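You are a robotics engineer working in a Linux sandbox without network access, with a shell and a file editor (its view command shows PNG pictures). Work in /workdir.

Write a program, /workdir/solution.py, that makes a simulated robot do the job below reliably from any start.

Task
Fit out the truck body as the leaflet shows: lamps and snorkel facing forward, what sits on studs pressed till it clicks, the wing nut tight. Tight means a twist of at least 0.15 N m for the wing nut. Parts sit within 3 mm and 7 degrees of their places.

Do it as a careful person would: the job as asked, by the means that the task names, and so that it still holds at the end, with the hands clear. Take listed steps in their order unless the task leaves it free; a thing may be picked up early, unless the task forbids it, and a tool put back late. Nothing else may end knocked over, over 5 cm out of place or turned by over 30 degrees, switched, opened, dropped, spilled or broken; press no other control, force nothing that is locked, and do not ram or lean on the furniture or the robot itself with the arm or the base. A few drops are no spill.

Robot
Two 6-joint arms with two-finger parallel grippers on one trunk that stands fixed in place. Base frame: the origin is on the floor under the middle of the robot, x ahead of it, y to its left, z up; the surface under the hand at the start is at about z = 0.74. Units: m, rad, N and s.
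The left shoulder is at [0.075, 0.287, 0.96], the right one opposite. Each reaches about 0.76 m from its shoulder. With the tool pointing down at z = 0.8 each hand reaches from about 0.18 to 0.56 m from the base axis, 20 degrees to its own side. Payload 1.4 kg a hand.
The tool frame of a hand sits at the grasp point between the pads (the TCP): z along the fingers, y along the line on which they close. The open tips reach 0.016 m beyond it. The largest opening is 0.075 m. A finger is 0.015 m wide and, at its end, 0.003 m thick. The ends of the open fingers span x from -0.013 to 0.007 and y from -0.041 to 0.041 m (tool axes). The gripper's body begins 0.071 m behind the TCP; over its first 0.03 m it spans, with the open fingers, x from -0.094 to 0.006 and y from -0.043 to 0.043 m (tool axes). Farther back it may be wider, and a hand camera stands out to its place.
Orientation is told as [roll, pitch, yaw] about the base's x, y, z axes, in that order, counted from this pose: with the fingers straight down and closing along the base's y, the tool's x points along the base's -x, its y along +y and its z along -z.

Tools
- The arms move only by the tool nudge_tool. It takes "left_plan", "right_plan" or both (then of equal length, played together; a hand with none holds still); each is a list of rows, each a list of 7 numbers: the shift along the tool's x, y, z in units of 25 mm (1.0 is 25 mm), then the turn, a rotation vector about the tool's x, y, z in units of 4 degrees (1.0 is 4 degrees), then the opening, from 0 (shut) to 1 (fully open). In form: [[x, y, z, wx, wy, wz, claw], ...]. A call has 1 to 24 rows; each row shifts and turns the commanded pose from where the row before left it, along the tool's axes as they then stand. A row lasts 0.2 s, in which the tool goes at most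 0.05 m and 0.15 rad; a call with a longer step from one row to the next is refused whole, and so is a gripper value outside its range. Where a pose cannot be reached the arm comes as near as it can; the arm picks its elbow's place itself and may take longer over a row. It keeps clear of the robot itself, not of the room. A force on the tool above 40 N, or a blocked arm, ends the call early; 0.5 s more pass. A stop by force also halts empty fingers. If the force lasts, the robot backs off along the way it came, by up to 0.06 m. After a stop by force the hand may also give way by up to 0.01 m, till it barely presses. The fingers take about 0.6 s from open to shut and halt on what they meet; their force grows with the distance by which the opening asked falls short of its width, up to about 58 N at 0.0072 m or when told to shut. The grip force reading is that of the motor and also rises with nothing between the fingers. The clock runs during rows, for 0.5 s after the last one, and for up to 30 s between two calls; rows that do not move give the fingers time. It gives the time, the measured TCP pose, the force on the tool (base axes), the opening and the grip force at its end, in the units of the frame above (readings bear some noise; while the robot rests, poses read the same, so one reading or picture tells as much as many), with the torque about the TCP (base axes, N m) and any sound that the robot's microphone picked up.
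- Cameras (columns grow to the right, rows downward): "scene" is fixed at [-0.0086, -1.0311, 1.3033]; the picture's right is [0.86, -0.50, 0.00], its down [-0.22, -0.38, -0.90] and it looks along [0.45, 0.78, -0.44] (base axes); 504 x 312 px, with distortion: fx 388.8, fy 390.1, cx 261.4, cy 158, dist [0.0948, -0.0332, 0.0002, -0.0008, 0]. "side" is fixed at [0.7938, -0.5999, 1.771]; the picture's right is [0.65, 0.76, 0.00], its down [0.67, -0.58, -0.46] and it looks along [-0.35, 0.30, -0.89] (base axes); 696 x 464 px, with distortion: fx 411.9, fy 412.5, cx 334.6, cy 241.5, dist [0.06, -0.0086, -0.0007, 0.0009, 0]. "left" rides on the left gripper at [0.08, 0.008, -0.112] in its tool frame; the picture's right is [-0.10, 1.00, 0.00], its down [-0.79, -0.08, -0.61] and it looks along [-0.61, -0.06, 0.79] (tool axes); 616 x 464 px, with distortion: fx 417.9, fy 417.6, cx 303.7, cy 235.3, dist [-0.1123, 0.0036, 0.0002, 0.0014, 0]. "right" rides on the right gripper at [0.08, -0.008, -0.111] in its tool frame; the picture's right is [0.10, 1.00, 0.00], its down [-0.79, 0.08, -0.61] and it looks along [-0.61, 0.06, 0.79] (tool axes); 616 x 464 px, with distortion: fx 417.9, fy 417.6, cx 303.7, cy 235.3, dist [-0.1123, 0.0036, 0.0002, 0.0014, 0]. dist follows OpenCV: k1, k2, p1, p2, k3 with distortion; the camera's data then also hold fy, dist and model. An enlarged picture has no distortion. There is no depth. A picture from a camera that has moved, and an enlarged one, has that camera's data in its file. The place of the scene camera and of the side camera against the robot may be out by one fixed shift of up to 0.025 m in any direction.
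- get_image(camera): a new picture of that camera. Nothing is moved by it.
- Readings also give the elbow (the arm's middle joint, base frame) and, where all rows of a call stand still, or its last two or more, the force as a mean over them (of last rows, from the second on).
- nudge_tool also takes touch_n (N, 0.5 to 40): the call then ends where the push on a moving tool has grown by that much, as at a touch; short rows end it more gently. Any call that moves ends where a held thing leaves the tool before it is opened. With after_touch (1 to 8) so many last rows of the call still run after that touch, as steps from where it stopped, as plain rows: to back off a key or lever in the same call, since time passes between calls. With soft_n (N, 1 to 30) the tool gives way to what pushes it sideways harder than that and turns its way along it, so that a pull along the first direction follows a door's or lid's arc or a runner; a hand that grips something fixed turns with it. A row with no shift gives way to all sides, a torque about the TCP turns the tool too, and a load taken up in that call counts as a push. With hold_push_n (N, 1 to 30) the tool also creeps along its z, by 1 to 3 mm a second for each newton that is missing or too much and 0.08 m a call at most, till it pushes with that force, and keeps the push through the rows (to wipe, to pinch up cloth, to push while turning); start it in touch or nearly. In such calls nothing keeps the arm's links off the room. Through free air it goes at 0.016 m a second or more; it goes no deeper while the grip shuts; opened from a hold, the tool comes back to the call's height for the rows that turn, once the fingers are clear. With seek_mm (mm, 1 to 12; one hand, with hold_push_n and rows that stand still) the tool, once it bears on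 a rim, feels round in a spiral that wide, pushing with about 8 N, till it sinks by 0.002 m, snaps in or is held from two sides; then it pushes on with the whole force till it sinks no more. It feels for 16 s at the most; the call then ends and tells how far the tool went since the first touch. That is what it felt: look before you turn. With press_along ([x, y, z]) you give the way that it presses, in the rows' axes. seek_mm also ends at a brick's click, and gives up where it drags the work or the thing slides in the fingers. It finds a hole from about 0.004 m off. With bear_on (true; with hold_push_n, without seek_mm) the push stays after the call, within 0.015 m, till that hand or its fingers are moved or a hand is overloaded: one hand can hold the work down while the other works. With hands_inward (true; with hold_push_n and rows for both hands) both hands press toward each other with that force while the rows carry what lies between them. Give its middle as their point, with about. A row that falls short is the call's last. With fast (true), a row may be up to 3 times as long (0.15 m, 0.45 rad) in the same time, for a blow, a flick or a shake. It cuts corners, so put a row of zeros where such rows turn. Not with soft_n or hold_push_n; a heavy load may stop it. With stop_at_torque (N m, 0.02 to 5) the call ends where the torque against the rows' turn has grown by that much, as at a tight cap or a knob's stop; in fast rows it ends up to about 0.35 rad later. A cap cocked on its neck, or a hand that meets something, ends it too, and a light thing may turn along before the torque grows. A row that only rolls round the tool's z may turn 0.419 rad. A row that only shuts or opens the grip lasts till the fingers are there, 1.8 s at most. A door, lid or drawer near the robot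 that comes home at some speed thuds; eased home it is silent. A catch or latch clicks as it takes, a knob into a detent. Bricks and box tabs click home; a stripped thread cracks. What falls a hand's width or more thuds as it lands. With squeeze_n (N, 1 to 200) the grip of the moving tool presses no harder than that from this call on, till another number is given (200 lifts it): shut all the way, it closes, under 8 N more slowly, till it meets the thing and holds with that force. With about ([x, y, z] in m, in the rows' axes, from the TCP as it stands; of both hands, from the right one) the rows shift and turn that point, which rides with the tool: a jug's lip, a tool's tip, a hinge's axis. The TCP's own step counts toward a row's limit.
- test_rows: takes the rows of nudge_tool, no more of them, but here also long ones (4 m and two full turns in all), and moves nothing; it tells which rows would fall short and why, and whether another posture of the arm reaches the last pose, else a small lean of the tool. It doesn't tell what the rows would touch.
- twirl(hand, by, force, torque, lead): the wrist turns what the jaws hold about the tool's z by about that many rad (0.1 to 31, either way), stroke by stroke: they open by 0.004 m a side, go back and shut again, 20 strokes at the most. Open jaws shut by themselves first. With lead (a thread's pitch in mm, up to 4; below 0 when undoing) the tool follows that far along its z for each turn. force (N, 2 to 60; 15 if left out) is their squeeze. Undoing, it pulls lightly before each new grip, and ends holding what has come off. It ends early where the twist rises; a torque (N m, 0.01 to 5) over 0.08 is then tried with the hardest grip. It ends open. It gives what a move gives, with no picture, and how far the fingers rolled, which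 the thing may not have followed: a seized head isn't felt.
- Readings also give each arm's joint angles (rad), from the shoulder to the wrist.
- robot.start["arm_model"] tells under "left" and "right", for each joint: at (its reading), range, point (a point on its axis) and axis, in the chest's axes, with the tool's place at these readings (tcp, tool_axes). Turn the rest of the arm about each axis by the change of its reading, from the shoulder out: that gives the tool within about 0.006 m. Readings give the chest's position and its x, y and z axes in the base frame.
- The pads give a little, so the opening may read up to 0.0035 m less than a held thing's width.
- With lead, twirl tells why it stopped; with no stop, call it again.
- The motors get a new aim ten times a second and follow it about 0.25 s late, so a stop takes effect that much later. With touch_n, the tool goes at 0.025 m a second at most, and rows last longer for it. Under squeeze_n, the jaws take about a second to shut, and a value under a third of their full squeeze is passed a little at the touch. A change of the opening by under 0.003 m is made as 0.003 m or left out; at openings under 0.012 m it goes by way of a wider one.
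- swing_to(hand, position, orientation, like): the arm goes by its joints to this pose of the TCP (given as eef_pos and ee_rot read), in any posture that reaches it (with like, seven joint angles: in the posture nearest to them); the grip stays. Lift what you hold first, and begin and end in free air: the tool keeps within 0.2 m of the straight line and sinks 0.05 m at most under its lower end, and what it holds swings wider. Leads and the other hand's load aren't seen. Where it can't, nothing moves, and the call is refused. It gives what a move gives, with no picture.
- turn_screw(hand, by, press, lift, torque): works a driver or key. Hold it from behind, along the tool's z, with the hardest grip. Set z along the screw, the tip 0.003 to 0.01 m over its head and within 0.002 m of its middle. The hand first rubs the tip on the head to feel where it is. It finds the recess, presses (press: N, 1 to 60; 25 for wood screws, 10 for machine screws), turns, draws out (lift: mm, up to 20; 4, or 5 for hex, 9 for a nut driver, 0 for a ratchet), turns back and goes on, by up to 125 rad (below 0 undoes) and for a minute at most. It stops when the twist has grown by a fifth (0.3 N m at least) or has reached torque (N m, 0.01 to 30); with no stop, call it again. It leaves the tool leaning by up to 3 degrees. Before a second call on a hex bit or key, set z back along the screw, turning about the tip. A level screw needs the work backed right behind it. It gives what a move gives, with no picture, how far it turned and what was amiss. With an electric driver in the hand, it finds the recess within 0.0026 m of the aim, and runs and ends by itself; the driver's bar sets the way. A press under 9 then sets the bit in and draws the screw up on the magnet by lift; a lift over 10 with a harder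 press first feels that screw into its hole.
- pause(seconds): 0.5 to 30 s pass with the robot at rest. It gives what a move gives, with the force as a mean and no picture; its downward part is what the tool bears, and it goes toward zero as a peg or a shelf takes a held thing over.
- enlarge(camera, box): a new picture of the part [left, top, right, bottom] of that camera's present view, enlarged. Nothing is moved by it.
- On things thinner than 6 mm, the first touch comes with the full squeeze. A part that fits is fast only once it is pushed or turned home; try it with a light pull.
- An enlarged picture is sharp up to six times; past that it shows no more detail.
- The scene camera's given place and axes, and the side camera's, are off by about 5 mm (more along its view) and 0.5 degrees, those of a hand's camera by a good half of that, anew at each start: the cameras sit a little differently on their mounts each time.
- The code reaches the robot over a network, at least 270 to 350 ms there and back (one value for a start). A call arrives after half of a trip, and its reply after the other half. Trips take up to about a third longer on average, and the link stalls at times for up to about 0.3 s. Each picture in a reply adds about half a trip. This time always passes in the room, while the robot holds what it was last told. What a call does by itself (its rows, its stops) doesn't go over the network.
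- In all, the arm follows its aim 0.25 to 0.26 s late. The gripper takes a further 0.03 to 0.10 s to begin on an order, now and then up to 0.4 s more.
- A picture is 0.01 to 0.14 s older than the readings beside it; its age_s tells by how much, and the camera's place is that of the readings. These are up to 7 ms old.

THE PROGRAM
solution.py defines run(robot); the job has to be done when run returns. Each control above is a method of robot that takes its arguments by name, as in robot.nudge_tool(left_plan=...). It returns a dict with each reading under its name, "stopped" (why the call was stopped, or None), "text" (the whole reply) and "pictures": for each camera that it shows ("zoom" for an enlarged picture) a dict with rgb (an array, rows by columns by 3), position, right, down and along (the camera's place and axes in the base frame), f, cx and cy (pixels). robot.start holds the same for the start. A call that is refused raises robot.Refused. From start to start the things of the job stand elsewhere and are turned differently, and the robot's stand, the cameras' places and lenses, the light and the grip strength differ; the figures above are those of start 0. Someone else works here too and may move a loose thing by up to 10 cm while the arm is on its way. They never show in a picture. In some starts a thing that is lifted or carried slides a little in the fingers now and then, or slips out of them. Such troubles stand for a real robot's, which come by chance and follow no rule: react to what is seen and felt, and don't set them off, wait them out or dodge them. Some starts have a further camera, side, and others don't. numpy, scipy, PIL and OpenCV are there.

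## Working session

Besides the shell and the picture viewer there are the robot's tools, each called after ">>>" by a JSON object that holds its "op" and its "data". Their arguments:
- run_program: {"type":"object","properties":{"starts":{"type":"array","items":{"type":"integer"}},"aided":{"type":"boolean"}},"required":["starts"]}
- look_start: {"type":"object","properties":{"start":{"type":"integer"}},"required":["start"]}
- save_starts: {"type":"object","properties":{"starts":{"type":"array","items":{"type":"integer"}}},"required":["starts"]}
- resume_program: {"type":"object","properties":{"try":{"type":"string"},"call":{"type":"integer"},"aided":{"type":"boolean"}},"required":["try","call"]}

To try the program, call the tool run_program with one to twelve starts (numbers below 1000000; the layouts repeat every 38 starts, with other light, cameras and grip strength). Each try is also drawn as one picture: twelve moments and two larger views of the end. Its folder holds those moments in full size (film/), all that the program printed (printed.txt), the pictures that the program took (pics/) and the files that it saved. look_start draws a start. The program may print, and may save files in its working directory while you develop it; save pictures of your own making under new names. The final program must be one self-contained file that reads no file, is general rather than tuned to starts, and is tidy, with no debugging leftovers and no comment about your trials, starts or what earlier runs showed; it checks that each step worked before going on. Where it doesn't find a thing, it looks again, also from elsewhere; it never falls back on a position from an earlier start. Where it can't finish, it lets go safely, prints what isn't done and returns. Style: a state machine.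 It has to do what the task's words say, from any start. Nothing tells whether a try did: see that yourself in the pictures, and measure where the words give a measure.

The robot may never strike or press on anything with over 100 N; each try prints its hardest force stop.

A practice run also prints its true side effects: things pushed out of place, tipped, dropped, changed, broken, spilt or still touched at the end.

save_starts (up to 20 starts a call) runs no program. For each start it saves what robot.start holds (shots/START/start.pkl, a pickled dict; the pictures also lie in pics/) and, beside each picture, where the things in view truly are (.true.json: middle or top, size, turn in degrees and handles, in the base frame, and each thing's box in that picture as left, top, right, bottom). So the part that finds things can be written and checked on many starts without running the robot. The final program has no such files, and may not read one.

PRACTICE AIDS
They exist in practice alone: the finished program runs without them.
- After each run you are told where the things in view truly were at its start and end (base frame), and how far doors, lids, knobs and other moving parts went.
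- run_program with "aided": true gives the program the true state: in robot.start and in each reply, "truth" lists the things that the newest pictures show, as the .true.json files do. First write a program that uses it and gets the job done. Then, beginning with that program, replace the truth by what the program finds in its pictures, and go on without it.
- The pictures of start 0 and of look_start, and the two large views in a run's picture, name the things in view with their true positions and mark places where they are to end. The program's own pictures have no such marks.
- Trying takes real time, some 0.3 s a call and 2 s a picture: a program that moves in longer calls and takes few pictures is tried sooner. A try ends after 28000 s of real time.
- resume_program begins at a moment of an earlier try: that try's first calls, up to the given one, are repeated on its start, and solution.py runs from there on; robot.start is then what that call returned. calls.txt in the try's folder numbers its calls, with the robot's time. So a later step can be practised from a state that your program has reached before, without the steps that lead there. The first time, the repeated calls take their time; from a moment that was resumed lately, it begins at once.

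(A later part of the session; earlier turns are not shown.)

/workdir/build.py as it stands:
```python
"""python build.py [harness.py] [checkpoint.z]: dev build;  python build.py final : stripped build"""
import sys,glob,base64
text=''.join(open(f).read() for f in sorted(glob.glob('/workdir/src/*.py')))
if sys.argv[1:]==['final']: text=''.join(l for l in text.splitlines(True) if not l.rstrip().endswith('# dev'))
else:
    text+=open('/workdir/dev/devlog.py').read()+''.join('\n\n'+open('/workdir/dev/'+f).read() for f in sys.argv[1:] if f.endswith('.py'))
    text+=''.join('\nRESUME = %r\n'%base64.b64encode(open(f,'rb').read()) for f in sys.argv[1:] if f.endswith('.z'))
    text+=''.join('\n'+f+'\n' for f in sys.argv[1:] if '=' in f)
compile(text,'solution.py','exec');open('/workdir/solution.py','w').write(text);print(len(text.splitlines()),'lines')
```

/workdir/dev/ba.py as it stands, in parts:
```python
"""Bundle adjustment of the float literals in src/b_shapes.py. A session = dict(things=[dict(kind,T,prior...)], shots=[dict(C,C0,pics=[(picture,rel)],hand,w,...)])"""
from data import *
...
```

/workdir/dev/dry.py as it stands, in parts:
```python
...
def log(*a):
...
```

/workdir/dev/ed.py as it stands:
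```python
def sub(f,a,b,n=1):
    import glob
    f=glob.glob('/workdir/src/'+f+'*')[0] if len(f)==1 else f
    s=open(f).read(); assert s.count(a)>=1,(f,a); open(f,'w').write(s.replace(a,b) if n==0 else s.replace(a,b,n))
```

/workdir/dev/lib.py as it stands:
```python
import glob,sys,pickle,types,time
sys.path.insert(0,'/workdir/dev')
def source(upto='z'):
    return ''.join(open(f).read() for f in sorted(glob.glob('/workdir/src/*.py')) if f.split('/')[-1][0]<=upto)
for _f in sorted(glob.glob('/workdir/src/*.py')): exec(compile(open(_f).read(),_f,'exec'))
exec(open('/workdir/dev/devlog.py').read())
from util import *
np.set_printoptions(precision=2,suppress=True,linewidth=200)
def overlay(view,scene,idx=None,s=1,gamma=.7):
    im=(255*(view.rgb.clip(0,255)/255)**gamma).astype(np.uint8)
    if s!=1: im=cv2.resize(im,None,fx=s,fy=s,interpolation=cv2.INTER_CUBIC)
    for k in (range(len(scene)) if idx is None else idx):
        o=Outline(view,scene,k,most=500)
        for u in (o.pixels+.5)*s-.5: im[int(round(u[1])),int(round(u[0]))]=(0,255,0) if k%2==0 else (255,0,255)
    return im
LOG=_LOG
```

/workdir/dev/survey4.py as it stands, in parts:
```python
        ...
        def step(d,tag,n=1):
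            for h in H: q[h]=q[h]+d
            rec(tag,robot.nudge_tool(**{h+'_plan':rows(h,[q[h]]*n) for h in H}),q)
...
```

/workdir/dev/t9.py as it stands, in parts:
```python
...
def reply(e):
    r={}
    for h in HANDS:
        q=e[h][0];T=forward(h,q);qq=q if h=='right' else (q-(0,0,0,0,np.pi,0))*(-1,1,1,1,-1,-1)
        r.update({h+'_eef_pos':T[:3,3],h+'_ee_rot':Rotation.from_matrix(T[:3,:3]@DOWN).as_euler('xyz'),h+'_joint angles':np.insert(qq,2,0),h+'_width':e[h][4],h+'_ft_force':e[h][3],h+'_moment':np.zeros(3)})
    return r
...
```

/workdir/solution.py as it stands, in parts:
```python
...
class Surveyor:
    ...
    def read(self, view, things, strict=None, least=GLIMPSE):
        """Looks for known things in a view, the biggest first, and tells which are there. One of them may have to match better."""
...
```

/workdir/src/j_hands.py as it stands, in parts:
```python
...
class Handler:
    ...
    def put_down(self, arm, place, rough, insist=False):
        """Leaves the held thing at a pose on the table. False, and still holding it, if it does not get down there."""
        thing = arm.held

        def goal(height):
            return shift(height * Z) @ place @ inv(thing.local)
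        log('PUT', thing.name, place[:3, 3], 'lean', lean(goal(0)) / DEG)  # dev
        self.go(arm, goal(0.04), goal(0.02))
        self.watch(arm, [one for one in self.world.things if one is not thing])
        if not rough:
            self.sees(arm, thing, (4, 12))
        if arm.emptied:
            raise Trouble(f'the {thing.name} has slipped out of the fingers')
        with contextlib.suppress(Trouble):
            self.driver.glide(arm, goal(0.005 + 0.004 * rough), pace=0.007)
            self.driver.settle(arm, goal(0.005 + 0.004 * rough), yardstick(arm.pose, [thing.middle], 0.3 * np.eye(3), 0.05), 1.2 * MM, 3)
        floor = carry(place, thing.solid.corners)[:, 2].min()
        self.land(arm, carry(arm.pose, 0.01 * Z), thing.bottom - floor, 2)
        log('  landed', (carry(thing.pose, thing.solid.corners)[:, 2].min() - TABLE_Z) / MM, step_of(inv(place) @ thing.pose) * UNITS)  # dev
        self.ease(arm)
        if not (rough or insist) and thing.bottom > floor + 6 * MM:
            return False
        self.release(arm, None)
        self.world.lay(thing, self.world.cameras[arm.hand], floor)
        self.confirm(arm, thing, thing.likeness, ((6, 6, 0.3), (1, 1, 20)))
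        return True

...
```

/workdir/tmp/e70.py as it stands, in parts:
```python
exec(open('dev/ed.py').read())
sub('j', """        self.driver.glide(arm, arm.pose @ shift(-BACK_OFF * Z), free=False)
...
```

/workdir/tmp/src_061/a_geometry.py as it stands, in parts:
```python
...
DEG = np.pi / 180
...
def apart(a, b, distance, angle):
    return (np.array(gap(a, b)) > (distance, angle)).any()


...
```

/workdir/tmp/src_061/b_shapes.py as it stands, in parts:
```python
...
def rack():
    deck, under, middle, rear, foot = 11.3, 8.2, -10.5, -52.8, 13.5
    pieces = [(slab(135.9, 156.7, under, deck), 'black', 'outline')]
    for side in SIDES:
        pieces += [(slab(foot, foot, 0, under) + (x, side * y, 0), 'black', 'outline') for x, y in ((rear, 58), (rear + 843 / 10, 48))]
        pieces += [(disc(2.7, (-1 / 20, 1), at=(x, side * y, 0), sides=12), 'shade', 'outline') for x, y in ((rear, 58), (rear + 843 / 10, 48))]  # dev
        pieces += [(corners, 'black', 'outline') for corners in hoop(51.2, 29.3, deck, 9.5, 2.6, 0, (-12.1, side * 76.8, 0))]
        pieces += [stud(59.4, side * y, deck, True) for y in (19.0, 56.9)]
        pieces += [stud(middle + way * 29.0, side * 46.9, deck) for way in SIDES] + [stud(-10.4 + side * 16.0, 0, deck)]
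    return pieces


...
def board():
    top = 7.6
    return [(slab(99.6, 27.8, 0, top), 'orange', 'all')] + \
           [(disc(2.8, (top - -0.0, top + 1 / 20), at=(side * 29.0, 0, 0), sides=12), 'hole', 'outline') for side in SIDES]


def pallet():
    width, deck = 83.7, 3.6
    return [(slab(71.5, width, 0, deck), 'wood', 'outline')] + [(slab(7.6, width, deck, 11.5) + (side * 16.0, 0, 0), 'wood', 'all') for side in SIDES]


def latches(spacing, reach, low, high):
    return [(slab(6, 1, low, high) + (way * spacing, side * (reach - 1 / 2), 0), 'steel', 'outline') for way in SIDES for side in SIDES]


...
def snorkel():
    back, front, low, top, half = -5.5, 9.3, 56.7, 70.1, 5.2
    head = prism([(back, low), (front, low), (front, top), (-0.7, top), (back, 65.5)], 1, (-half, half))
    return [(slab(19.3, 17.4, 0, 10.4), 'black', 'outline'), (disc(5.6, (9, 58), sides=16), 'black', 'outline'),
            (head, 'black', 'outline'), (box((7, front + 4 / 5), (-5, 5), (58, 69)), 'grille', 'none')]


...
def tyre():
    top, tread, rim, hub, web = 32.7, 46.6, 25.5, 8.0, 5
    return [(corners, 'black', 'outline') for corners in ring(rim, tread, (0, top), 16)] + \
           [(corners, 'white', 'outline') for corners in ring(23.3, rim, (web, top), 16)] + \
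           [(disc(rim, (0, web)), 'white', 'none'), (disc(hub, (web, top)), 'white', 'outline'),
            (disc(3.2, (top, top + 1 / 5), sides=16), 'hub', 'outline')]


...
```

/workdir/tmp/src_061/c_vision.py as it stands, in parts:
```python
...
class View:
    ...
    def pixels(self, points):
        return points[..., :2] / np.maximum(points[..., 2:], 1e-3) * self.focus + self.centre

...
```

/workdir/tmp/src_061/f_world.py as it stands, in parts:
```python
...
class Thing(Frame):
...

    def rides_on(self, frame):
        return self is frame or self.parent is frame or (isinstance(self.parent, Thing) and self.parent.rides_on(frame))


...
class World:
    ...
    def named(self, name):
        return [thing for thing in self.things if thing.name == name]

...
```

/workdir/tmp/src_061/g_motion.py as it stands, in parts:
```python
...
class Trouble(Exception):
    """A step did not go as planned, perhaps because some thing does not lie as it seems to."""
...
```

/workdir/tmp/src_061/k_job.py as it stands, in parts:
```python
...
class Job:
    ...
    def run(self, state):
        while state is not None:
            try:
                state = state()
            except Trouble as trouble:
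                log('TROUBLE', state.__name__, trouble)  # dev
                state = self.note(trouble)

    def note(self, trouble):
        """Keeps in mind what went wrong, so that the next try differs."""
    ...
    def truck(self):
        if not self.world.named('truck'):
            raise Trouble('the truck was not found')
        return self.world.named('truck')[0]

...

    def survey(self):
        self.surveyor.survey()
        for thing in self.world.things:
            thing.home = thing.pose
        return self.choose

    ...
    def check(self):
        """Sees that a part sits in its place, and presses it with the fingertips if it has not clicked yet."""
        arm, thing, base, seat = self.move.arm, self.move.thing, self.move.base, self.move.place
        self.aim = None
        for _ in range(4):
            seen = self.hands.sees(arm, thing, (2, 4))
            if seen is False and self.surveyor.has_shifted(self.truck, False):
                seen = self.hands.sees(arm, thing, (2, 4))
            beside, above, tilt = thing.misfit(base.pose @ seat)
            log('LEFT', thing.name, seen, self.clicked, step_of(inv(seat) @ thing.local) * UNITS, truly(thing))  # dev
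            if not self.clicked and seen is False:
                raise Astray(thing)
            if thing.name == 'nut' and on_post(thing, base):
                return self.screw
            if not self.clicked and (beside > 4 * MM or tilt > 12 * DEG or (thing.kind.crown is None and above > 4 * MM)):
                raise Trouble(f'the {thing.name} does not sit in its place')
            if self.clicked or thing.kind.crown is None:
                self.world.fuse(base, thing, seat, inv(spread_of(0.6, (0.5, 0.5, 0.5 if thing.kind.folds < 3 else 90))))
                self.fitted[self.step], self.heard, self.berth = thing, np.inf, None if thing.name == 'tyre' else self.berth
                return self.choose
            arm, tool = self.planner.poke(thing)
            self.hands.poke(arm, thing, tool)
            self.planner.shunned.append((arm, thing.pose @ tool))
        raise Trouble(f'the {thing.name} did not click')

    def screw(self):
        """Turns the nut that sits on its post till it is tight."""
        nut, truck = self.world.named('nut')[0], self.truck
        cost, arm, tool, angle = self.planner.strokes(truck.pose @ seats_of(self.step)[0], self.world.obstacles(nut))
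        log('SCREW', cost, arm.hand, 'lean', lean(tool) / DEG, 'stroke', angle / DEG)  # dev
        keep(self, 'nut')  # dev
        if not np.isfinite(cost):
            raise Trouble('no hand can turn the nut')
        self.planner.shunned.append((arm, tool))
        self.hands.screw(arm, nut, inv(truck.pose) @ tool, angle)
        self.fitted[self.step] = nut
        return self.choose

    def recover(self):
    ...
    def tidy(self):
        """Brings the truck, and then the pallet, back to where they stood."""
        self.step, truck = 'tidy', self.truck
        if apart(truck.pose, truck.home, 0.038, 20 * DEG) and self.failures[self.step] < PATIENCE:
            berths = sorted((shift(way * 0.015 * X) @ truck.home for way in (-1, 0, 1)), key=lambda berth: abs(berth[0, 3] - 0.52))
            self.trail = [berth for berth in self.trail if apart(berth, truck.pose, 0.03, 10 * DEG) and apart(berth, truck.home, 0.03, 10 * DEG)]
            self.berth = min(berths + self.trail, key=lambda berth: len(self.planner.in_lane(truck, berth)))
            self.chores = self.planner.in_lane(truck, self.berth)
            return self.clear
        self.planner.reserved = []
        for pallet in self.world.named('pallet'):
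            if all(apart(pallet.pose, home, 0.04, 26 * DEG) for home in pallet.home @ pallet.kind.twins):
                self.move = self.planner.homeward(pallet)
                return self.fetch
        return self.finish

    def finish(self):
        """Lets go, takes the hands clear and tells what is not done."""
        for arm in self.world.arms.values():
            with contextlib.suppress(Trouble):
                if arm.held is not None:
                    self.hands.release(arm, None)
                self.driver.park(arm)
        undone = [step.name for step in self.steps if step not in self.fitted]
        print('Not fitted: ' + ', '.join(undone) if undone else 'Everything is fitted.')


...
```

```bash
cd /workdir; cat > tmp/e71.py <<'EOF'
exec(open('dev/ed.py').read())
p='src/b_shapes.py';s=open(p).read()
s=''.join(l for l in s.splitlines(True) if not l.rstrip().endswith('# dev'))
for a,b in (('top - -0.0','top'),('1 / 20','0.05'),('rear + 843 / 10','31.5'),('1 / 10','0.1'),('reach - 1 / 2','reach - 0.5'),('front + 4 / 5','front + 0.8'),('top + 1 / 5','top + 0.2')):
    assert a in s,a
    s=s.replace(a,b)
open(p,'w').write(s)
EOF
python tmp/e71.py; python build.py final; cat > tmp/unused.py <<'EOF'
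import ast,re,collections
s=open('/workdir/solution.py').read();t=ast.parse(s)
words=collections.Counter(re.findall(r'[A-Za-z_]\w*',re.sub(r'""".*?"""|#.*','',s,flags=re.S*0)))
for n in ast.walk(t):
    if isinstance(n,(ast.FunctionDef,ast.ClassDef)) and words[n.name]<2: print('unused def',n.name)
    if isinstance(n,ast.FunctionDef):
        st=set(x.id for x in ast.walk(n) if isinstance(x,ast.Name) and isinstance(x.ctx,ast.Store))|set(a.arg for a in n.args.args)
        ld=set(x.id for x in ast.walk(n) if isinstance(x,ast.Name) and isinstance(x.ctx,ast.Load))
        for v in st-ld-{'_','self'}: print('unused local',n.name,v)
    if isinstance(n,(ast.Import,ast.ImportFrom)):
        for a in n.names:
            if words[(a.asname or a.name).split('.')[0]]<2: print('unused import',a.name)
for n in t.body:
    if isinstance(n,ast.Assign):
        for x in ast.walk(n.targets[0]):
            if isinstance(x,ast.Name) and words[x.id]<2: print('unused const',x.id)
st=set(x.attr for x in ast.walk(t) if isinstance(x,ast.Attribute) and isinstance(x.ctx,ast.Store))
ld=set(x.attr for x in ast.walk(t) if isinstance(x,ast.Attribute) and isinstance(x.ctx,ast.Load))
print('attrs never read',st-ld)
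print('longest',max(map(len,s.splitlines())))
import builtins
defined=set(dir(builtins))|{x.id for x in ast.walk(t) if isinstance(x,ast.Name) and isinstance(x.ctx,ast.Store)}|{x.name for x in ast.walk(t) if isinstance(x,(ast.FunctionDef,ast.ClassDef,ast.ExceptHandler))}|{x.arg for x in ast.walk(t) if isinstance(x,ast.arg)}|{(a.asname or a.name) for x in ast.walk(t) if isinstance(x,(ast.Import,ast.ImportFrom)) for a in x.names}
print('undefined',{x.id for x in ast.walk(t) if isinstance(x,ast.Name)}-defined)
EOF
python tmp/unused.py; sed -n 1,32p solution.py; grep -n "#" solution.py | grep -v -- '-----' | cut -c1-40,100-200 | wc -l; cat src/e_parts.py
```

```text
3179 lines
unused def __len__
attrs never read {'open', 'share', 'outline'}
longest 170
undefined set()
"""Fits out a model truck body as its leaflet shows, with two arms that are guided by their hand cameras."""
import collections
import contextlib
import dataclasses
import functools
import itertools

import cv2
import numpy as np
from scipy import ndimage
from scipy.linalg import block_diag
from scipy.sparse.csgraph import dijkstra
from scipy.spatial import ConvexHull
from scipy.spatial.distance import cdist
from scipy.spatial.transform import Rotation

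MM = 1e-3
DEG = np.pi / 180
TABLE_Z = 0.74
X, Y, Z = np.eye(3)
inv = np.linalg.inv
norm = np.linalg.norm


# ---------------------------------------------------------------- poses

def rot_x(a):
    c, s = np.cos(a), np.sin(a)
    return np.array([[1, 0, 0], [0, c, -s], [0, s, c]])


def rot_y(a):
65


# ---------------------------------------------------------------- the parts: how each can be held, and where it belongs

@dataclasses.dataclass(eq=False)
class Pinch:
    """Where the fingers can close on a thing (mm, in its own axes)."""
    point: tuple
    axis: np.ndarray
    width: float
    depths: tuple   # how far the fingertips may reach past the point
    cost: float = 0.0
    arc: float = 180     # by how many degrees the hand may be turned about the axis
    skims: bool = False  # the fingertips have to slide on the table
    lopsided: bool = False  # it is hard to fit the thing by this hold


@dataclasses.dataclass(eq=False)
class Grasp:
    pinch: Pinch
    tool: np.ndarray
    cost: float = 0.0
    rough: bool = False  # the pads do not lie flat on the thing, which may turn between them

    @property
    def width(self):
        return self.pinch.width * MM


class Grasps(list):
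    """Grasps with their poses, the spaces they need and their costs as arrays."""

    def __init__(self, grasps):
        super().__init__(grasps)
        self.tools = np.array([grasp.tool for grasp in self]).reshape(-1, 4, 4)
        self.costs, self.widths = np.array([grasp.cost for grasp in self]), np.array([grasp.width for grasp in self])

    def sweeps(self):
        return sweeps(self.tools, self.widths + 6 * MM)

    def where(self, good):
        return Grasps(itertools.compress(self, good))


def spins(count):
    return poses(turns(2, np.arange(count) * 2 * np.pi / count), np.zeros(3))


def levelled(up):
    """The least turn that makes a direction point up."""
    return rot_of(unit(np.cross(up, Z) + 1e-9 * X) * np.arccos(np.clip(up[2], -1, 1)))


UPRIGHT = np.eye(3)


@dataclasses.dataclass(eq=False)
class Kind:
    """What is known of a kind of thing beforehand. Lengths are in mm, in the thing's own axes."""
    pieces: object
    pinches: tuple = ()
    folds: int = 1            # it is the same again after this part of a turn about its z
    pegs: tuple = ((0, 0),)   # where studs, or the walls of a holder, first meet it
    entry: float = 6          # how high over its seat they do so
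    crown: tuple = None       # where a fingertip can press it home, if it clicks
    push: float = 0           # and with how many newtons
    rests: tuple = (UPRIGHT,)  # how it usually lies on the table
    wobble: float = 0.3       # and by how many degrees it may lean from that
    topples: float = 0        # from how many degrees about its y it falls back upright when let go
    rolls: tuple = ()         # how it lies once it has rolled, if it does not stay on its side
    ends: tuple = ()          # more points at which it can be got hold of
    likeness: float = 0.66    # how well its edges match a close picture at least, in its true pose

    def solid(self):
        return Solid(self.pieces())

    def feet(self, place):
        """Where its pegs are at a pose."""
        return carry(place, MM * np.array([(x, y, 0) for x, y in self.pegs]))

    def twins(self):
        return spins(self.folds)

    def lies(self):
        """Every way in which it can come to rest, also after a fall."""
        found, corners = [*self.rests, *self.rolls], self.solid.corners - self.solid.balls[:, :3].mean(0)
        ups = -ConvexHull(corners).equations[:, :3]
        tipped = turns(2, np.arange(8) * np.pi / 4) @ rot_x(10 * DEG) @ Z
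        for up in ups[(ups @ corners.T).min(1).argsort()[::-1]]:
            lie = levelled(up)
            steady = (tipped @ lie @ corners.T).min(1).max() < (corners @ up).min() + 0.1 * MM
            if steady and (self.twins[:, :3, :3] @ up @ np.array(found)[:, 2].T).max() < np.cos(25 * DEG):
                found.append(lie)
        return found

    @property
    def leavings(self):
        """The ways in which it may be put down."""
        tilts = [rot_y(share * self.topples * DEG) for share in (-1, -0.5, 0.5, 1) if self.topples]
        return [*self.rests, *tilts]

    def grasps(self):
        """Every way to hold the thing that keeps the hand off the rest of it."""
        found = []
        for pinch in self.pinches:
            start = unit(np.cross(pinch.axis, X if abs(pinch.axis[0]) < 0.01 else Z if abs(pinch.axis[2]) < 0.01 else Y))
            for angle, side, depth in itertools.product(np.arange(-pinch.arc, pinch.arc, 7.5) * DEG, SIDES, pinch.depths):
                along, across = rot_of(pinch.axis * angle) @ start, side * pinch.axis
                tool = pose(np.c_[np.cross(across, along), across, along], MM * (pinch.point + along * (depth - 16)))
                found.append(Grasp(pinch, tool, pinch.cost + 1 - depth / max(pinch.depths)))
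        return self.fitting(found)

    def fitting(self, grasps):
        grasps, itself = Grasps(grasps), [(self.solid, np.eye(4))]
        grasps = grasps.where(clearance(sweeps(grasps.tools, grasps.widths + 5 * MM, 0), itself, -1, MM) > 0.3 * MM)
        faces = grasps.tools[:, None] @ poses(np.eye(3), np.outer(grasps.widths / 2 + MM, SIDES)[..., None] * Y)
        return grasps.where(clearance(placed(faces, FINGER_FACE), itself, -1, MM).min(1) > 0.2 * MM)

    def approaches(self, up):
        """Tool poses from all sides with the fingertips round some part of the thing, if it lies with this way up."""
        ways = np.radians(list(itertools.product(range(0, 360, 15), (0, 12, -12, 24, -24), range(-56, 57, 8))))
        rotations = levelled(up).T @ turns(2, ways[:, 0]) @ turns(0, ways[:, 1]) @ turns(1, ways[:, 2]) @ DOWN
        points = np.unique(np.vstack([carry(twin, [pinch.point for pinch in self.pinches] + list(self.ends)) for twin in self.twins]).round(), axis=0)
        return np.vstack([poses(rotations, MM * (point + rise * up + rotations[..., 2] * (depth - 16)))
                          for point in points for depth, rise in ((6, 0), (2, 0), (8, 4.5))])

    def rough_grasps(self, tools, up):
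        """The grasps that some tool poses give. They cost the more, the more they slant and the nearer to the pads' rims they hold."""
        across = np.arange(-34, 35)
        pad = MM * np.float32([(x, y, z, 0) for y in across for x in (-5, 0, 5) for z in (6, 11, 15)])
        inside = clearance(placed(tools, pad).reshape(-1, len(across), 3, 3, 1, 4), [(self.solid, np.eye(4))], -1, MM) <= 0
        free, found = ~inside.any((2, 3)), []
        lows, highs = np.where(free & (across <= 0), across, -99).max(1), np.where(free & (across >= 0), across, 99).min(1)
        tools, widths, spans = tools @ poses(np.eye(3), np.outer(lows + highs, MM * Y / 2)), highs - lows - 1, inside.any(3).sum(1)
        flaws = (widths - inside[:, :, 1, :2].any(2).sum(1)).clip(0) * (0.4 + 3 / widths.clip(1)) + 2 * np.abs(tools[:, :3, 1] @ up)
        good = (widths > 3) & (widths < 63) & (spans[:, 1] > spans.max(1) - 4)  # a wedge would be squeezed out
        for tool, width, flaw in zip(tools[good], widths[good], flaws[good]):
            point = carry(tool, 12 * MM * Z)
            found.append(Grasp(Pinch(point / MM, tool[:3, 1], width, ()), tool, flaw + norm(point - self.solid.middle) / 0.05, True))
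        return self.fitting(found)

    def pokes(self):
        """Ways to set the shut fingertips on its crown."""
        shut = Pinch(self.crown, Y, -6, ())
        leans = [rot_z(way) @ rot_y(tilt) @ rot_z(-way) for tilt in np.arange(0, 41, 10) * DEG for way in np.arange(8 if tilt else 1) * np.pi / 4]
        tools = (poses(np.array(leans), MM * np.array(self.crown))[:, None] @ spins(8) @ pose(DOWN, (0, 0, 0.016))).reshape(-1, 4, 4)
        return Grasps(Grasp(shut, shift(Z * ((self.crown[2] + 1.5) * MM - placed(tool, FINGER_BALLS)[:, 2].min())) @ tool) for tool in tools)


def can_kind(paint):
    pinches = Pinch((0, 0, 31), Y, 33.5, (8, 5)), Pinch((0, 0, 33), X, 15.4, (8, 5)), Pinch((0, 0, 20), Y, 33.5, (5, 2), 0.7)
    return Kind(lambda: can(paint), pinches, 2, ((0, 17), (0, -17)), 14)


def round_pinches(point, axis, about, angles, width, depths, cost=0.0):
    """Pinches on something round, whose axes are turned about it by some degrees."""
    return [Pinch(point, rot_of(about * angle * DEG) @ axis, width, depths, cost + abs(angle) / 60) for angle in angles]


ROLL = 18 * DEG  # by which the nut rolls till a wing touches the table
KINDS = {
    'leaflet': Kind(leaflet, wobble=0.03), 'stand': Kind(stand), 'berth': Kind(lambda: [(slab(486, 194, 0, 150), 'tan', 'none')]),
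    'truck': Kind(truck, [Pinch((x, side * 92.4, 80), Y, 5, (13, 10, 7), (-x - 100) / 50) for x in (-105, -125, -145) for side in SIDES] +
                  [Pinch((-228.9, y, 80), X, 5, (13, 10), 4) for y in (-60, 0, 60)], wobble=0.03, likeness=0.45),
    'pallet': Kind(pallet, [Pinch((side * 16, 0, 9), X, 7, (3.5, 2)) for side in SIDES], 2),
    'rack': Kind(rack, [pinch for x in (-25, 0, 22) for side in SIDES for pinch in
                        round_pinches((x, side * 76.8, 29.3), Y, X, (0, 25, -25, 45, -45), 5.6, (12, 7), abs(x) / 40)],
                 pegs=((31.6, 48), (31.6, -48), (-52.7, 58), (-52.7, -58)), crown=(-10, 0, 11.3), push=24, likeness=0.6),
    'lamp': Kind(lamp, round_pinches((2.5, 0, 18.6), Y, X, (0, 15, -15, 30, -30), 20, (7, 5, 3)) +
                 [Pinch((0, 0, 18.6), X, 14, (7, 4), 0.2), Pinch((2, 0, 14.3), Z, 28.6, (6, 3), 1)],
                 crown=(3, 0, 28.6), push=17, rests=(rot_y(-90 * DEG), UPRIGHT)),
    'board': Kind(board, [Pinch((0, 0, 5), Y, 28, (4, 3))], 2, ((29, 0), (-29, 0)), crown=(0, 0, 7.6), push=24,
                  ends=((0, 0, 2), (28, 0, 2), (43, 0, 1))),
    'case': Kind(case, [Pinch((0, 0, 21), Y, 36, (10, 6)), Pinch((0, 0, 21), X, 57, (10, 6))], 2, ((16, 0), (-16, 0)), crown=(0, 0, 28), push=24),
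    'snorkel': Kind(snorkel, [Pinch((0, 0, z), rot_z(a * DEG) @ X, 11.4, (7, 4, 2), cost) for z, cost in ((22, 0), (42, 0.2)) for a in (0, 45, 90, 135)] +
                    [Pinch((0, 0, 63), Y, 10.4, (10, 6), 0.2)], crown=(2, 0, 70.2), push=24, rests=(rot_x(93 * DEG), rot_x(-93 * DEG), UPRIGHT),
                    wobble=1, ends=((0, 0, 6),), likeness=0.62),
    'winch': Kind(winch, [Pinch((0, 0, 18), Y, 46, (9, 5, 3)), Pinch((0, 0, 17), X, 19.7, (7, 5), 0.3), Pinch((0, 0, 13), Z, 26, (7, 4), 0.7)],
                  2, ((0, 14), (0, -14)), crown=(0, 0, 26), push=24, rests=(rot_y(93 * DEG), UPRIGHT), wobble=1, topples=18, likeness=0.6),
    'bull bar': Kind(bull_bar, round_pinches((0, 0, 72.1), X, Y, (20, -20), 8, (10, 6)) +
                     [Pinch((0, 0, 72.1), X, 8, (10, 6), 1.3), Pinch((0, 0, 40.5), Z, 5, (5, 3), 0.5)] +
                     [Pinch((0, side * 62, z), Y, 8, (6, 4, 2), 1, lopsided=True) for side in SIDES for z in (19, 27, 48)],
                     2, ((0, 62), (0, -62)), crown=(0, 0, 76.1), push=24, rests=(rot_y(96 * DEG), UPRIGHT), likeness=0.55),
    'water can': can_kind('blue'), 'fuel can': can_kind('red'),
    'cooler': Kind(cooler, [Pinch((0, 0, 28), Y, 50.5, (10, 6)), Pinch((0, 0, 28), X, 35, (10, 6))], 2, ((0, 14), (0, -14)), crown=(0, 0, 36.3), push=24),
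    'extinguisher': Kind(extinguisher, [Pinch((0, 0, 28), Y, 13.6, (8, 5, 2))], 12, entry=14, likeness=0.58),
    'tyre': Kind(tyre, [Pinch((0, 0, 28), Y, 16, (6, 4))], 12, entry=42, ends=((35, 0, 27),), likeness=0.58),
    'nut': Kind(wing_nut, [Pinch((0, 0, 13), Y, 31.6, (6, 4, 3, 1.5), 0.3), Pinch((0, 0, 6), X, 13.6, (3.5, 2))] +
                [Pinch((-3, 0, 13), rot_z(side * ROLL / 2) @ Y, 31.6, (4, 3, 2, 1), 0.7, 37.5, True) for side in SIDES],
                2, entry=9, rests=(rot_y(90 * DEG), UPRIGHT), wobble=5, topples=26, rolls=[rot_y(90 * DEG) @ rot_z(side * ROLL) for side in SIDES], ends=((0, 0, 6),)),
}

STAND = (KINDS['stand'].solid, np.eye(4))
SHY_BALLS = np.vstack([hand_balls(0.05)[:-len(PALM_BALLS):5] + (0, 0, 0, 0.008), PALM_BALLS[:-4] + (0, 0, 0, 0.022),
                       PALM_BALLS[-4:] + (0, 0, 0, 0.004)])
Step = collections.namedtuple('Step', 'name base at')  # a kind, what it goes on, and where (mm)

JOB = [Step('rack', 'truck', (-7.9, 0, 148.1)),
       *[Step('lamp', 'rack', (59.4, y, 11.3)) for y in (57, 19, -19, -57)],
       *[Step('board', 'rack', (-10.5, y, 11.3)) for y in (47, -47)],
       Step('case', 'rack', (-10.4, 0, 11.3)), Step('snorkel', 'truck', (96.4, -79.9, 85.8)),
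       Step('winch', 'truck', (226.9, 0, 34.5)), Step('bull bar', 'truck', (226.9, 0, 34.5)),
       Step('water can', 'truck', (-186.3, -52, 62.3)), Step('fuel can', 'truck', (-208.3, -52, 62.3)),
       Step('cooler', 'truck', (-112.7, -50, 62.3)), Step('extinguisher', 'truck', (-157.4, -51.9, 62.3)),
       Step('tyre', 'truck', (-156.6, 38.1, 62.3)), Step('nut', 'truck', (-156.6, 38.1, 95.3))]


def shyness(tools):
    """How much further than it insists the robot is from its own body, at some tool poses as read."""
    return clearance(placed(tools, SHY_BALLS), [STAND], 0)


def seats_of(step):
    """The poses on its base at which a step's part is in its place."""
    return shift(np.multiply(step.at, MM)) @ (spins(12) if step.name == 'nut' else KINDS[step.name].twins)


def seats_on_truck(step):
    return (seats_of(JOB[0]) if step.base == 'rack' else np.eye(4)) @ seats_of(step)


def built(place, steps):
    """The solids and poses of a truck at a pose that has the parts of some steps on it."""
    return [(KINDS['truck'].solid, place)] + [(KINDS[step.name].solid, place @ seats_on_truck(step)[0]) for step in steps]
```

```bash
cd /workdir; grep -l -E "Traceback|Error" runs/05[0-9]_*/printed.txt runs/06*/printed.txt runs/05[0-9]_*/log.txt runs/06*/log.txt 2>/dev/null; grep -nE "\.(open|share|outline)\b" src/*.py | cut -c1-220; grep -n "#" solution.py | grep -v -- '-----' | sed 's/.*#/#/' | cut -c1-150
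```

```text
src/c_vision.py:170:        self.edge, self.share, self.pixels, self.normals = edge[keep], share[keep], pixels[keep], normals[keep]
src/c_vision.py:173:        self.piece, self.open = shape.piece[self.edge], which[1, keep] < 0
src/c_vision.py:276:            self.outline = outline = Outline(view, scene, index)
# paint: its colour when the table is mid grey, and how widely its lightness and its hue vary
# all edges may seem to lie outward
# an arm that trails its command by more counts as blocked
# how far the fingertips may reach past the point
# by how many degrees the hand may be turned about the axis
# the fingertips have to slide on the table
# it is hard to fit the thing by this hold
# the pads do not lie flat on the thing, which may turn between them
# it is the same again after this part of a turn about its z
# where studs, or the walls of a holder, first meet it
# how high over its seat they do so
# where a fingertip can press it home, if it clicks
# and with how many newtons
# how it usually lies on the table
# and by how many degrees it may lean from that
# from how many degrees about its y it falls back upright when let go
# how it lies once it has rolled, if it does not stay on its side
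# more points at which it can be got hold of
# how well its edges match a close picture at least, in its true pose
# a wedge would be squeezed out
# by which the nut rolls till a wing touches the table
# a kind, what it goes on, and where (mm)
# how well a thing's edges must match a picture for it to count as seen
# how much speaks for its facing the way it is thought to
# less is asked of it each time that it has to be found anew
# one line may be taken for the next
# by this share the part of it that is in view may differ from its model
# it may have slid in the fingers
# about how far each joint is from the fingertips
# of what the tool makes of a command
# a stretched arm is unsteady
# legs that pass close by may be blocked too
# paints by which things are noticed: the kinds that show each, how high it lies (mm), and its least and most area (mm2)
# their edges never match a picture very well
# sights to be had: a point, and the direction from which it is to be seen, the longer the more freely
# what lies higher than this has fallen onto the truck, and may lean on anything there
# how far down a hand camera's rays may point before the hand crowds its picture
# kinds and places that are worth another look, and those that have had one
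# how many searches in a row have missed each kind
# of a hand's camera, in the tool's axes
# and its line to what the fingers hold
# how far from its shoulder a hand works on the table with ease
# what it costs to put a thing down and take it anew
# and to put some things aside
# how much the hardest steps count in placing the truck
# the fingers' way round the nut's wings
# where on the table it came from
# a stretched arm is unsteady
# and a wrist far from over the work gives way to a push
# a camera that looks level shows little of the truck
# arms and tool poses at which something went wrong
# solids and poses where nothing may be put down
# and those at which that went wrong
# how often each thing could not be put aside
# the fingertips may meet the table before the thing does
# N, with which a thing is set down or slid about
# N, with which it is pressed home
# N, with which the truck slides
# N, more than any part weighs
# N m, at which the wrist finds the nut tight, whatever its own friction takes
# more half turns than its thread is long
# how much further the hand may aim when the truck lags
# troubles after which a step is left till the others are done; after as many more it is given up
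# the clicks that there had been when the present part came to its base
# things to be put aside, and where the truck has been
```

```bash
cd /workdir; sed -n '166,176p;270,280p' src/c_vision.py | cut -c1-200
```

```text
        own = (which[0] == index) & (piece[0] == shape.piece[edge]) & (depth[0] > distance - 0.012)
        flush = (paint[0] == paint[1]) & ((face[0] * face[1]).sum(1) > 0.9) & (np.abs(depth[1] - distance) < 0.003)
        hidden = (depth[1] < distance - 0.004) & ((which[1] != index) | (paint[1] != paint[0]) & (depth[1] < distance - 0.012))
        keep = np.flatnonzero(own & ~flush & ~hidden)
        self.edge, self.share, self.pixels, self.normals = edge[keep], share[keep], pixels[keep], normals[keep]
        self.points = carry(inv(place), points[keep])
        self.inner, self.outer = paint[0, keep], paint[1, keep]
        self.piece, self.open = shape.piece[self.edge], which[1, keep] < 0
        spread = np.hypot(PAINT_SPREADS[self.inner], PAINT_SPREADS[self.outer])
        self.contrast = np.clip(norm((PAINT_TONES[self.inner] - PAINT_TONES[self.outer]) / spread, axis=1) / 1.5, 0.25, 1)

        self.quality, self.length, self.surprise = 0.0, 0.0, 0.0
        stiffness, scene = inv(spread), list(scene)
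        scale = view.focus[0] / max(carry(self.place, shape.middle)[2], 0.1)
        noise = np.hypot(0.4, 0.15 * MM * scale)
        for reach in reaches:
            scene[index] = (shape, self.place)
            self.outline = outline = Outline(view, scene, index)
            if len(outline) < 8:
                self.quality = self.length = 0.0
                return
            reach = int(reach * max(1, noise / 0.7))
```

```bash
cd /workdir; grep -nE "\.(edge|piece)\b" src/*.py dev/devlog.py | cut -c1-140; cat > tmp/e72.py <<'EOF'
exec(open('dev/ed.py').read())
sub('c', "self.edge, self.share, self.pixels, self.normals = edge[keep], share[keep], pixels[keep], normals[keep]", "self.edge, self.pixels, self.normals = edge[keep], pixels[keep], normals[keep]")
sub('c', "self.piece, self.open = shape.piece[self.edge], which[1, keep] < 0", "self.piece = shape.piece[self.edge]")
sub('c', "self.outline = outline = Outline", "outline = Outline")
sub('k', """            except Trouble as trouble:
                log('TROUBLE', state.__name__, trouble)  # dev
                state = self.note(trouble)
""", """            except (Trouble, ValueError, IndexError) as error:  # the last two when a search or a plan comes out empty
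                log('TROUBLE', state.__name__, error)  # dev
                self.report(f'{state.__name__}: {error}')
                state = self.note(error if isinstance(error, Trouble) else Trouble(str(error)))

    def report(self, text):
        print(f"{self.driver.reply['time_s']:5.0f} s  {text}")
""")
sub('k', """                self.fitted[self.step], self.heard, self.berth = thing, np.inf, None if thing.name == 'tyre' else self.berth
                return self.choose
""", """                self.heard, self.berth = np.inf, None if thing.name == 'tyre' else self.berth
                return self.tick_off(thing)
""")
sub('k', """        self.fitted[self.step] = nut
        return self.choose
""", """        return self.tick_off(nut)
""")
sub('k', """    def survey(self):
""", """    def tick_off(self, thing):
        self.fitted[self.step] = thing
        self.report(f'the {thing.name} is fitted')
        return self.choose

    def survey(self):
""")
sub('k', """        undone = [step.name for step in self.steps if step not in self.fitted]
        print('Not fitted: ' + ', '.join(undone) if undone else 'Everything is fitted.')
""", """        undone = [f'the {step.name} is not fitted' for step in self.steps if step not in self.fitted]
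        undone += [f'the {thing.name} is not back in its place' for thing in self.world.named('truck') + self.world.named('pallet') if thing.strayed(0.05, 30 * DEG)]
        self.report('Not done: ' + ', '.join(undone) if undone else 'Everything is fitted.')
""")
sub('k', "if all(apart(pallet.pose, home, 0.04, 26 * DEG) for home in pallet.home @ pallet.kind.twins):", "if pallet.strayed(0.04, 26 * DEG):")
sub('k', "if apart(truck.pose, truck.home, 0.038, 20 * DEG) and", "if truck.strayed(0.038, 20 * DEG) and")
sub('f', """    def rides_on(self, frame):
""", """    def strayed(self, distance, angle):
        \"\"\"Whether it is more than so far from where it stood at first.\"\"\"
        return all(apart(self.pose, home, distance, angle) for home in self.home @ self.kind.twins)

    def rides_on(self, frame):
""")
EOF
python tmp/e72.py; python build.py final; python tmp/unused.py; cat dev/dry.py | head -30; grep -n "surveyor.survey\|def survey" -A4 src/k_job.py | head -20
```

```text
src/a_geometry.py:173:        self.piece = np.concatenate([np.full(len(self.hulls[k].ends), k) for k in shown])
src/a_geometry.py:174:        creased = np.array([piece[2] == 'all' for piece in pieces])[self.piece]
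src/c_vision.py:166:        own = (which[0] == index) & (piece[0] == shape.piece[edge]) & (depth[0] > distance - 0.012)
src/c_vision.py:170:        self.edge, self.share, self.pixels, self.normals = edge[keep], share[keep], pixels[keep], normals[keep]
src/c_vision.py:173:        self.piece, self.open = shape.piece[self.edge], which[1, keep] < 0
src/c_vision.py:178:        return len(self.edge)
3192 lines
unused def __len__
attrs never read set()
longest 170
undefined set()
exec(open('/workdir/dev/lib.py').read())
import os;os.chdir('/workdir/tmp');LOG['file']=open('/dev/null','w');LOG['cases']=False
LAY=pickle.load(open('/workdir/L.pkl','rb'))
START=pickle.load(open('/workdir/shots/0/start.pkl','rb'))
def layout(i,seed=None):
    W=World(START)
    for n,p in LAY[i]: Thing(W,n,p)
    ly=W.named('leaflet')[0].middle[1];W.span=np.array([(.4,ly-.62),(.5,ly+.62)])
    if seed is not None:
        rng=np.random.default_rng(seed*100+i)
        for a in W.arms.values(): a.errors[:-6]=(rng.normal(size=len(a.DOUBTS))*a.DOUBTS)[:-6]
    return W


# ---- a dry run: the real job with ideal motion and no pictures
EV=[]
def keep(job,tag=''):
    if LOG['t']>9000: raise SystemExit
    LOG['last']=freeze(job)
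def truly(t): return ''
def _move(self,arm,postures,free=True):
    P=np.array(postures);W=self.world;job=self.job
    if len(P):
        if slack(P).min()<-0.035: log('LIMIT',arm.hand,slack(P).min());EV.append('limit')
        P=P.clip(LOWEST,HIGHEST)
        balls=self.bulk(arm);n=len(hand_balls(0))
        obs=[t for t in W.things if not t.rides_on(arm)]
        for t in obs:
            own=job.move is not None and t is job.move.thing and arm.opening==0
            c=clearance(placed(arm.tool(P),balls[:n]),[(t.solid,t.pose)],0).min() if not own else 1
60:    def survey(self):
61:        self.surveyor.survey()
62-        for thing in self.world.things:
63-            thing.home = thing.pose
64-        return self.choose
65-
```

```bash
cd /workdir; export OMP_NUM_THREADS=1; cat > tmp/e73.py <<'EOF'
exec(open('dev/ed.py').read())
sub('c', "self.edge, self.pixels, self.normals = edge[keep], pixels[keep], normals[keep]", "self.pixels, self.normals = pixels[keep], normals[keep]")
sub('c', "        self.piece = shape.piece[self.edge]\n", "")
sub('c', "return len(self.edge)", "return len(self.points)")
sub('k', "except (Trouble, ValueError, IndexError) as error:  # the last two when a search or a plan comes out empty", "except SETBACKS as error:")
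sub('k', """it is given up
""", """it is given up
SETBACKS = Trouble, ValueError, IndexError  # the last two when a search or a plan comes out empty
""")
sub('k', """            with contextlib.suppress(Trouble):
                if arm.held""", """            with contextlib.suppress(*SETBACKS):
                if arm.held""")
EOF
python tmp/e73.py; python build.py; sed -n '30,200p' dev/dry.py | cut -c1-160 | tail -32
```

```text
3419 lines
def log(*a):
    if a[0] in('TROUBLE',):
        if not any(e[0]=='{' for e in EV): open(f'/workdir/tmp/tr_{LOG["id"]}.z','wb').write(LOG['last'])
        EV.append('{'+f'{a[1]}: {a[2]}'+'}')
        if sum(e[0]=='{' for e in EV)>=int(os.environ.get('FAILS',4)): raise SystemExit
    if a[0]=='PUT': EV.append('put:'+a[1])
    if a[0]=='PLAN' and len(a)>5: LOG['worst']=max(LOG.get('worst',(0,'')),(round(min(a[5]-a[7],99),1),a[1]))
    if a[0]=='BERTH' and norm(a[1]-a[2])>0: EV.append(f'{a[1]}->{a[2]}')
    if a[0]=='PLAN rescue': EV.append('rescue:'+a[1])
    _log(*a)
_route=Driver.route
def route2(self,arm,goal,margin=.022):
    r=_route(self,arm,goal,margin)
    if margin<.02 and r is not None: EV.append(f'lax{margin*1000:.0f}')
    if r is None and margin<.006:
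        LOG['nr']=LOG.get('nr',0)+1
        open(f'/workdir/tmp/nr_{LOG["id"]}_{LOG["nr"]}.z','wb').write(freeze((self.world,arm.hand,goal)))
    return r
Driver.route=route2
def dry(i,seed):
    LOG['id']=f'{i}_{seed}';LOG['nr']=0
    EV.clear();LOG['t']=0;LOG['worst']=(0,'');LOG['file']=open(f'/workdir/tmp/dry{i}_{seed}.txt','w',buffering=1);t0=time.time()
    job=Job(types.SimpleNamespace(start={}),layout(i,seed));job.driver.robot=None;job.driver.job=job;job.driver.reply={'left_finger_force':0,'right_finger_force
    try:
        with contextlib.redirect_stdout(None): job.run(job.survey)
    except SystemExit: pass
    ev=[f'{k}{"*"+str(n) if n>1 else ""}' for k,n in collections.Counter(e for e in EV if not e.startswith('put:')).items()]
    print(i,'OK ' if len(job.fitted)==17 and not sum(job.failures.values()) else 'BAD',len(job.fitted),f'{time.time()-t0:.0f}s t{LOG["t"]:.0f} puts',sum(e.start
    return job
if __name__=='__main__':
    for a in sys.argv[2:]:
        for i in range(int(a.split('-')[0]),int(a.split('-')[-1])+1): dry(i,int(sys.argv[1]))
```

```bash
cd /workdir; export OMP_NUM_THREADS=1; sed -i "s/job.driver.reply={'left_finger_force':0,/job.driver.reply={'time_s':0,'left_finger_force':0,/" dev/dry.py; (timeout 150 python dev/dry.py 1 10 2>&1 | tail -4 | cut -c1-300) & (timeout 150 python dev/dry.py 1 14 2>&1 | tail -4 | cut -c1-300); wait
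```

```text
14 OK  17 72s t2563 puts 19  bull bar 3.3 [ 0.47 -0.25]->[0.44 0.16] tow*2 lax11 stroke180/6
10 OK  17 89s t2981 puts 25 P snorkel 99 [ 0.57 -0.1 ]->[ 0.38 -0.16] tow*2 rescue:snorkel lax11 stroke180/6
```

```bash
cd /workdir; python build.py final; python tmp/unused.py; cp solution.py tmp/final_062.py; cp -r src tmp/src_062; grep -n -i -E "\bdev\b|truly|log\(|keep\(|snap\(|open\(" solution.py
```

```text
3192 lines
unused def __len__
attrs never read set()
longest 170
undefined set()
426:    return np.stack([np.log(total), (rgb[..., 0] - rgb[..., 1]) / total, (rgb[..., 1] - rgb[..., 2]) / total], -1)
496:        light = cv2.GaussianBlur(np.log(self.rgb + 15), (0, 0), 1.0)
506:        key = way, round(np.log(width) * 3)
1340:    """An arm's readings, and how its tool truly lies off them: by joint offsets, play, a tilt, a shift and a wandering rest."""
1396:        """The readings at which the tool truly has this pose, and their distance from the joints' limits."""
1938:    return np.log(odds).mean(), own.mean() * (high - low).prod() * (carry(place, shape.middle)[2] / view.focus[0]) ** 2
```

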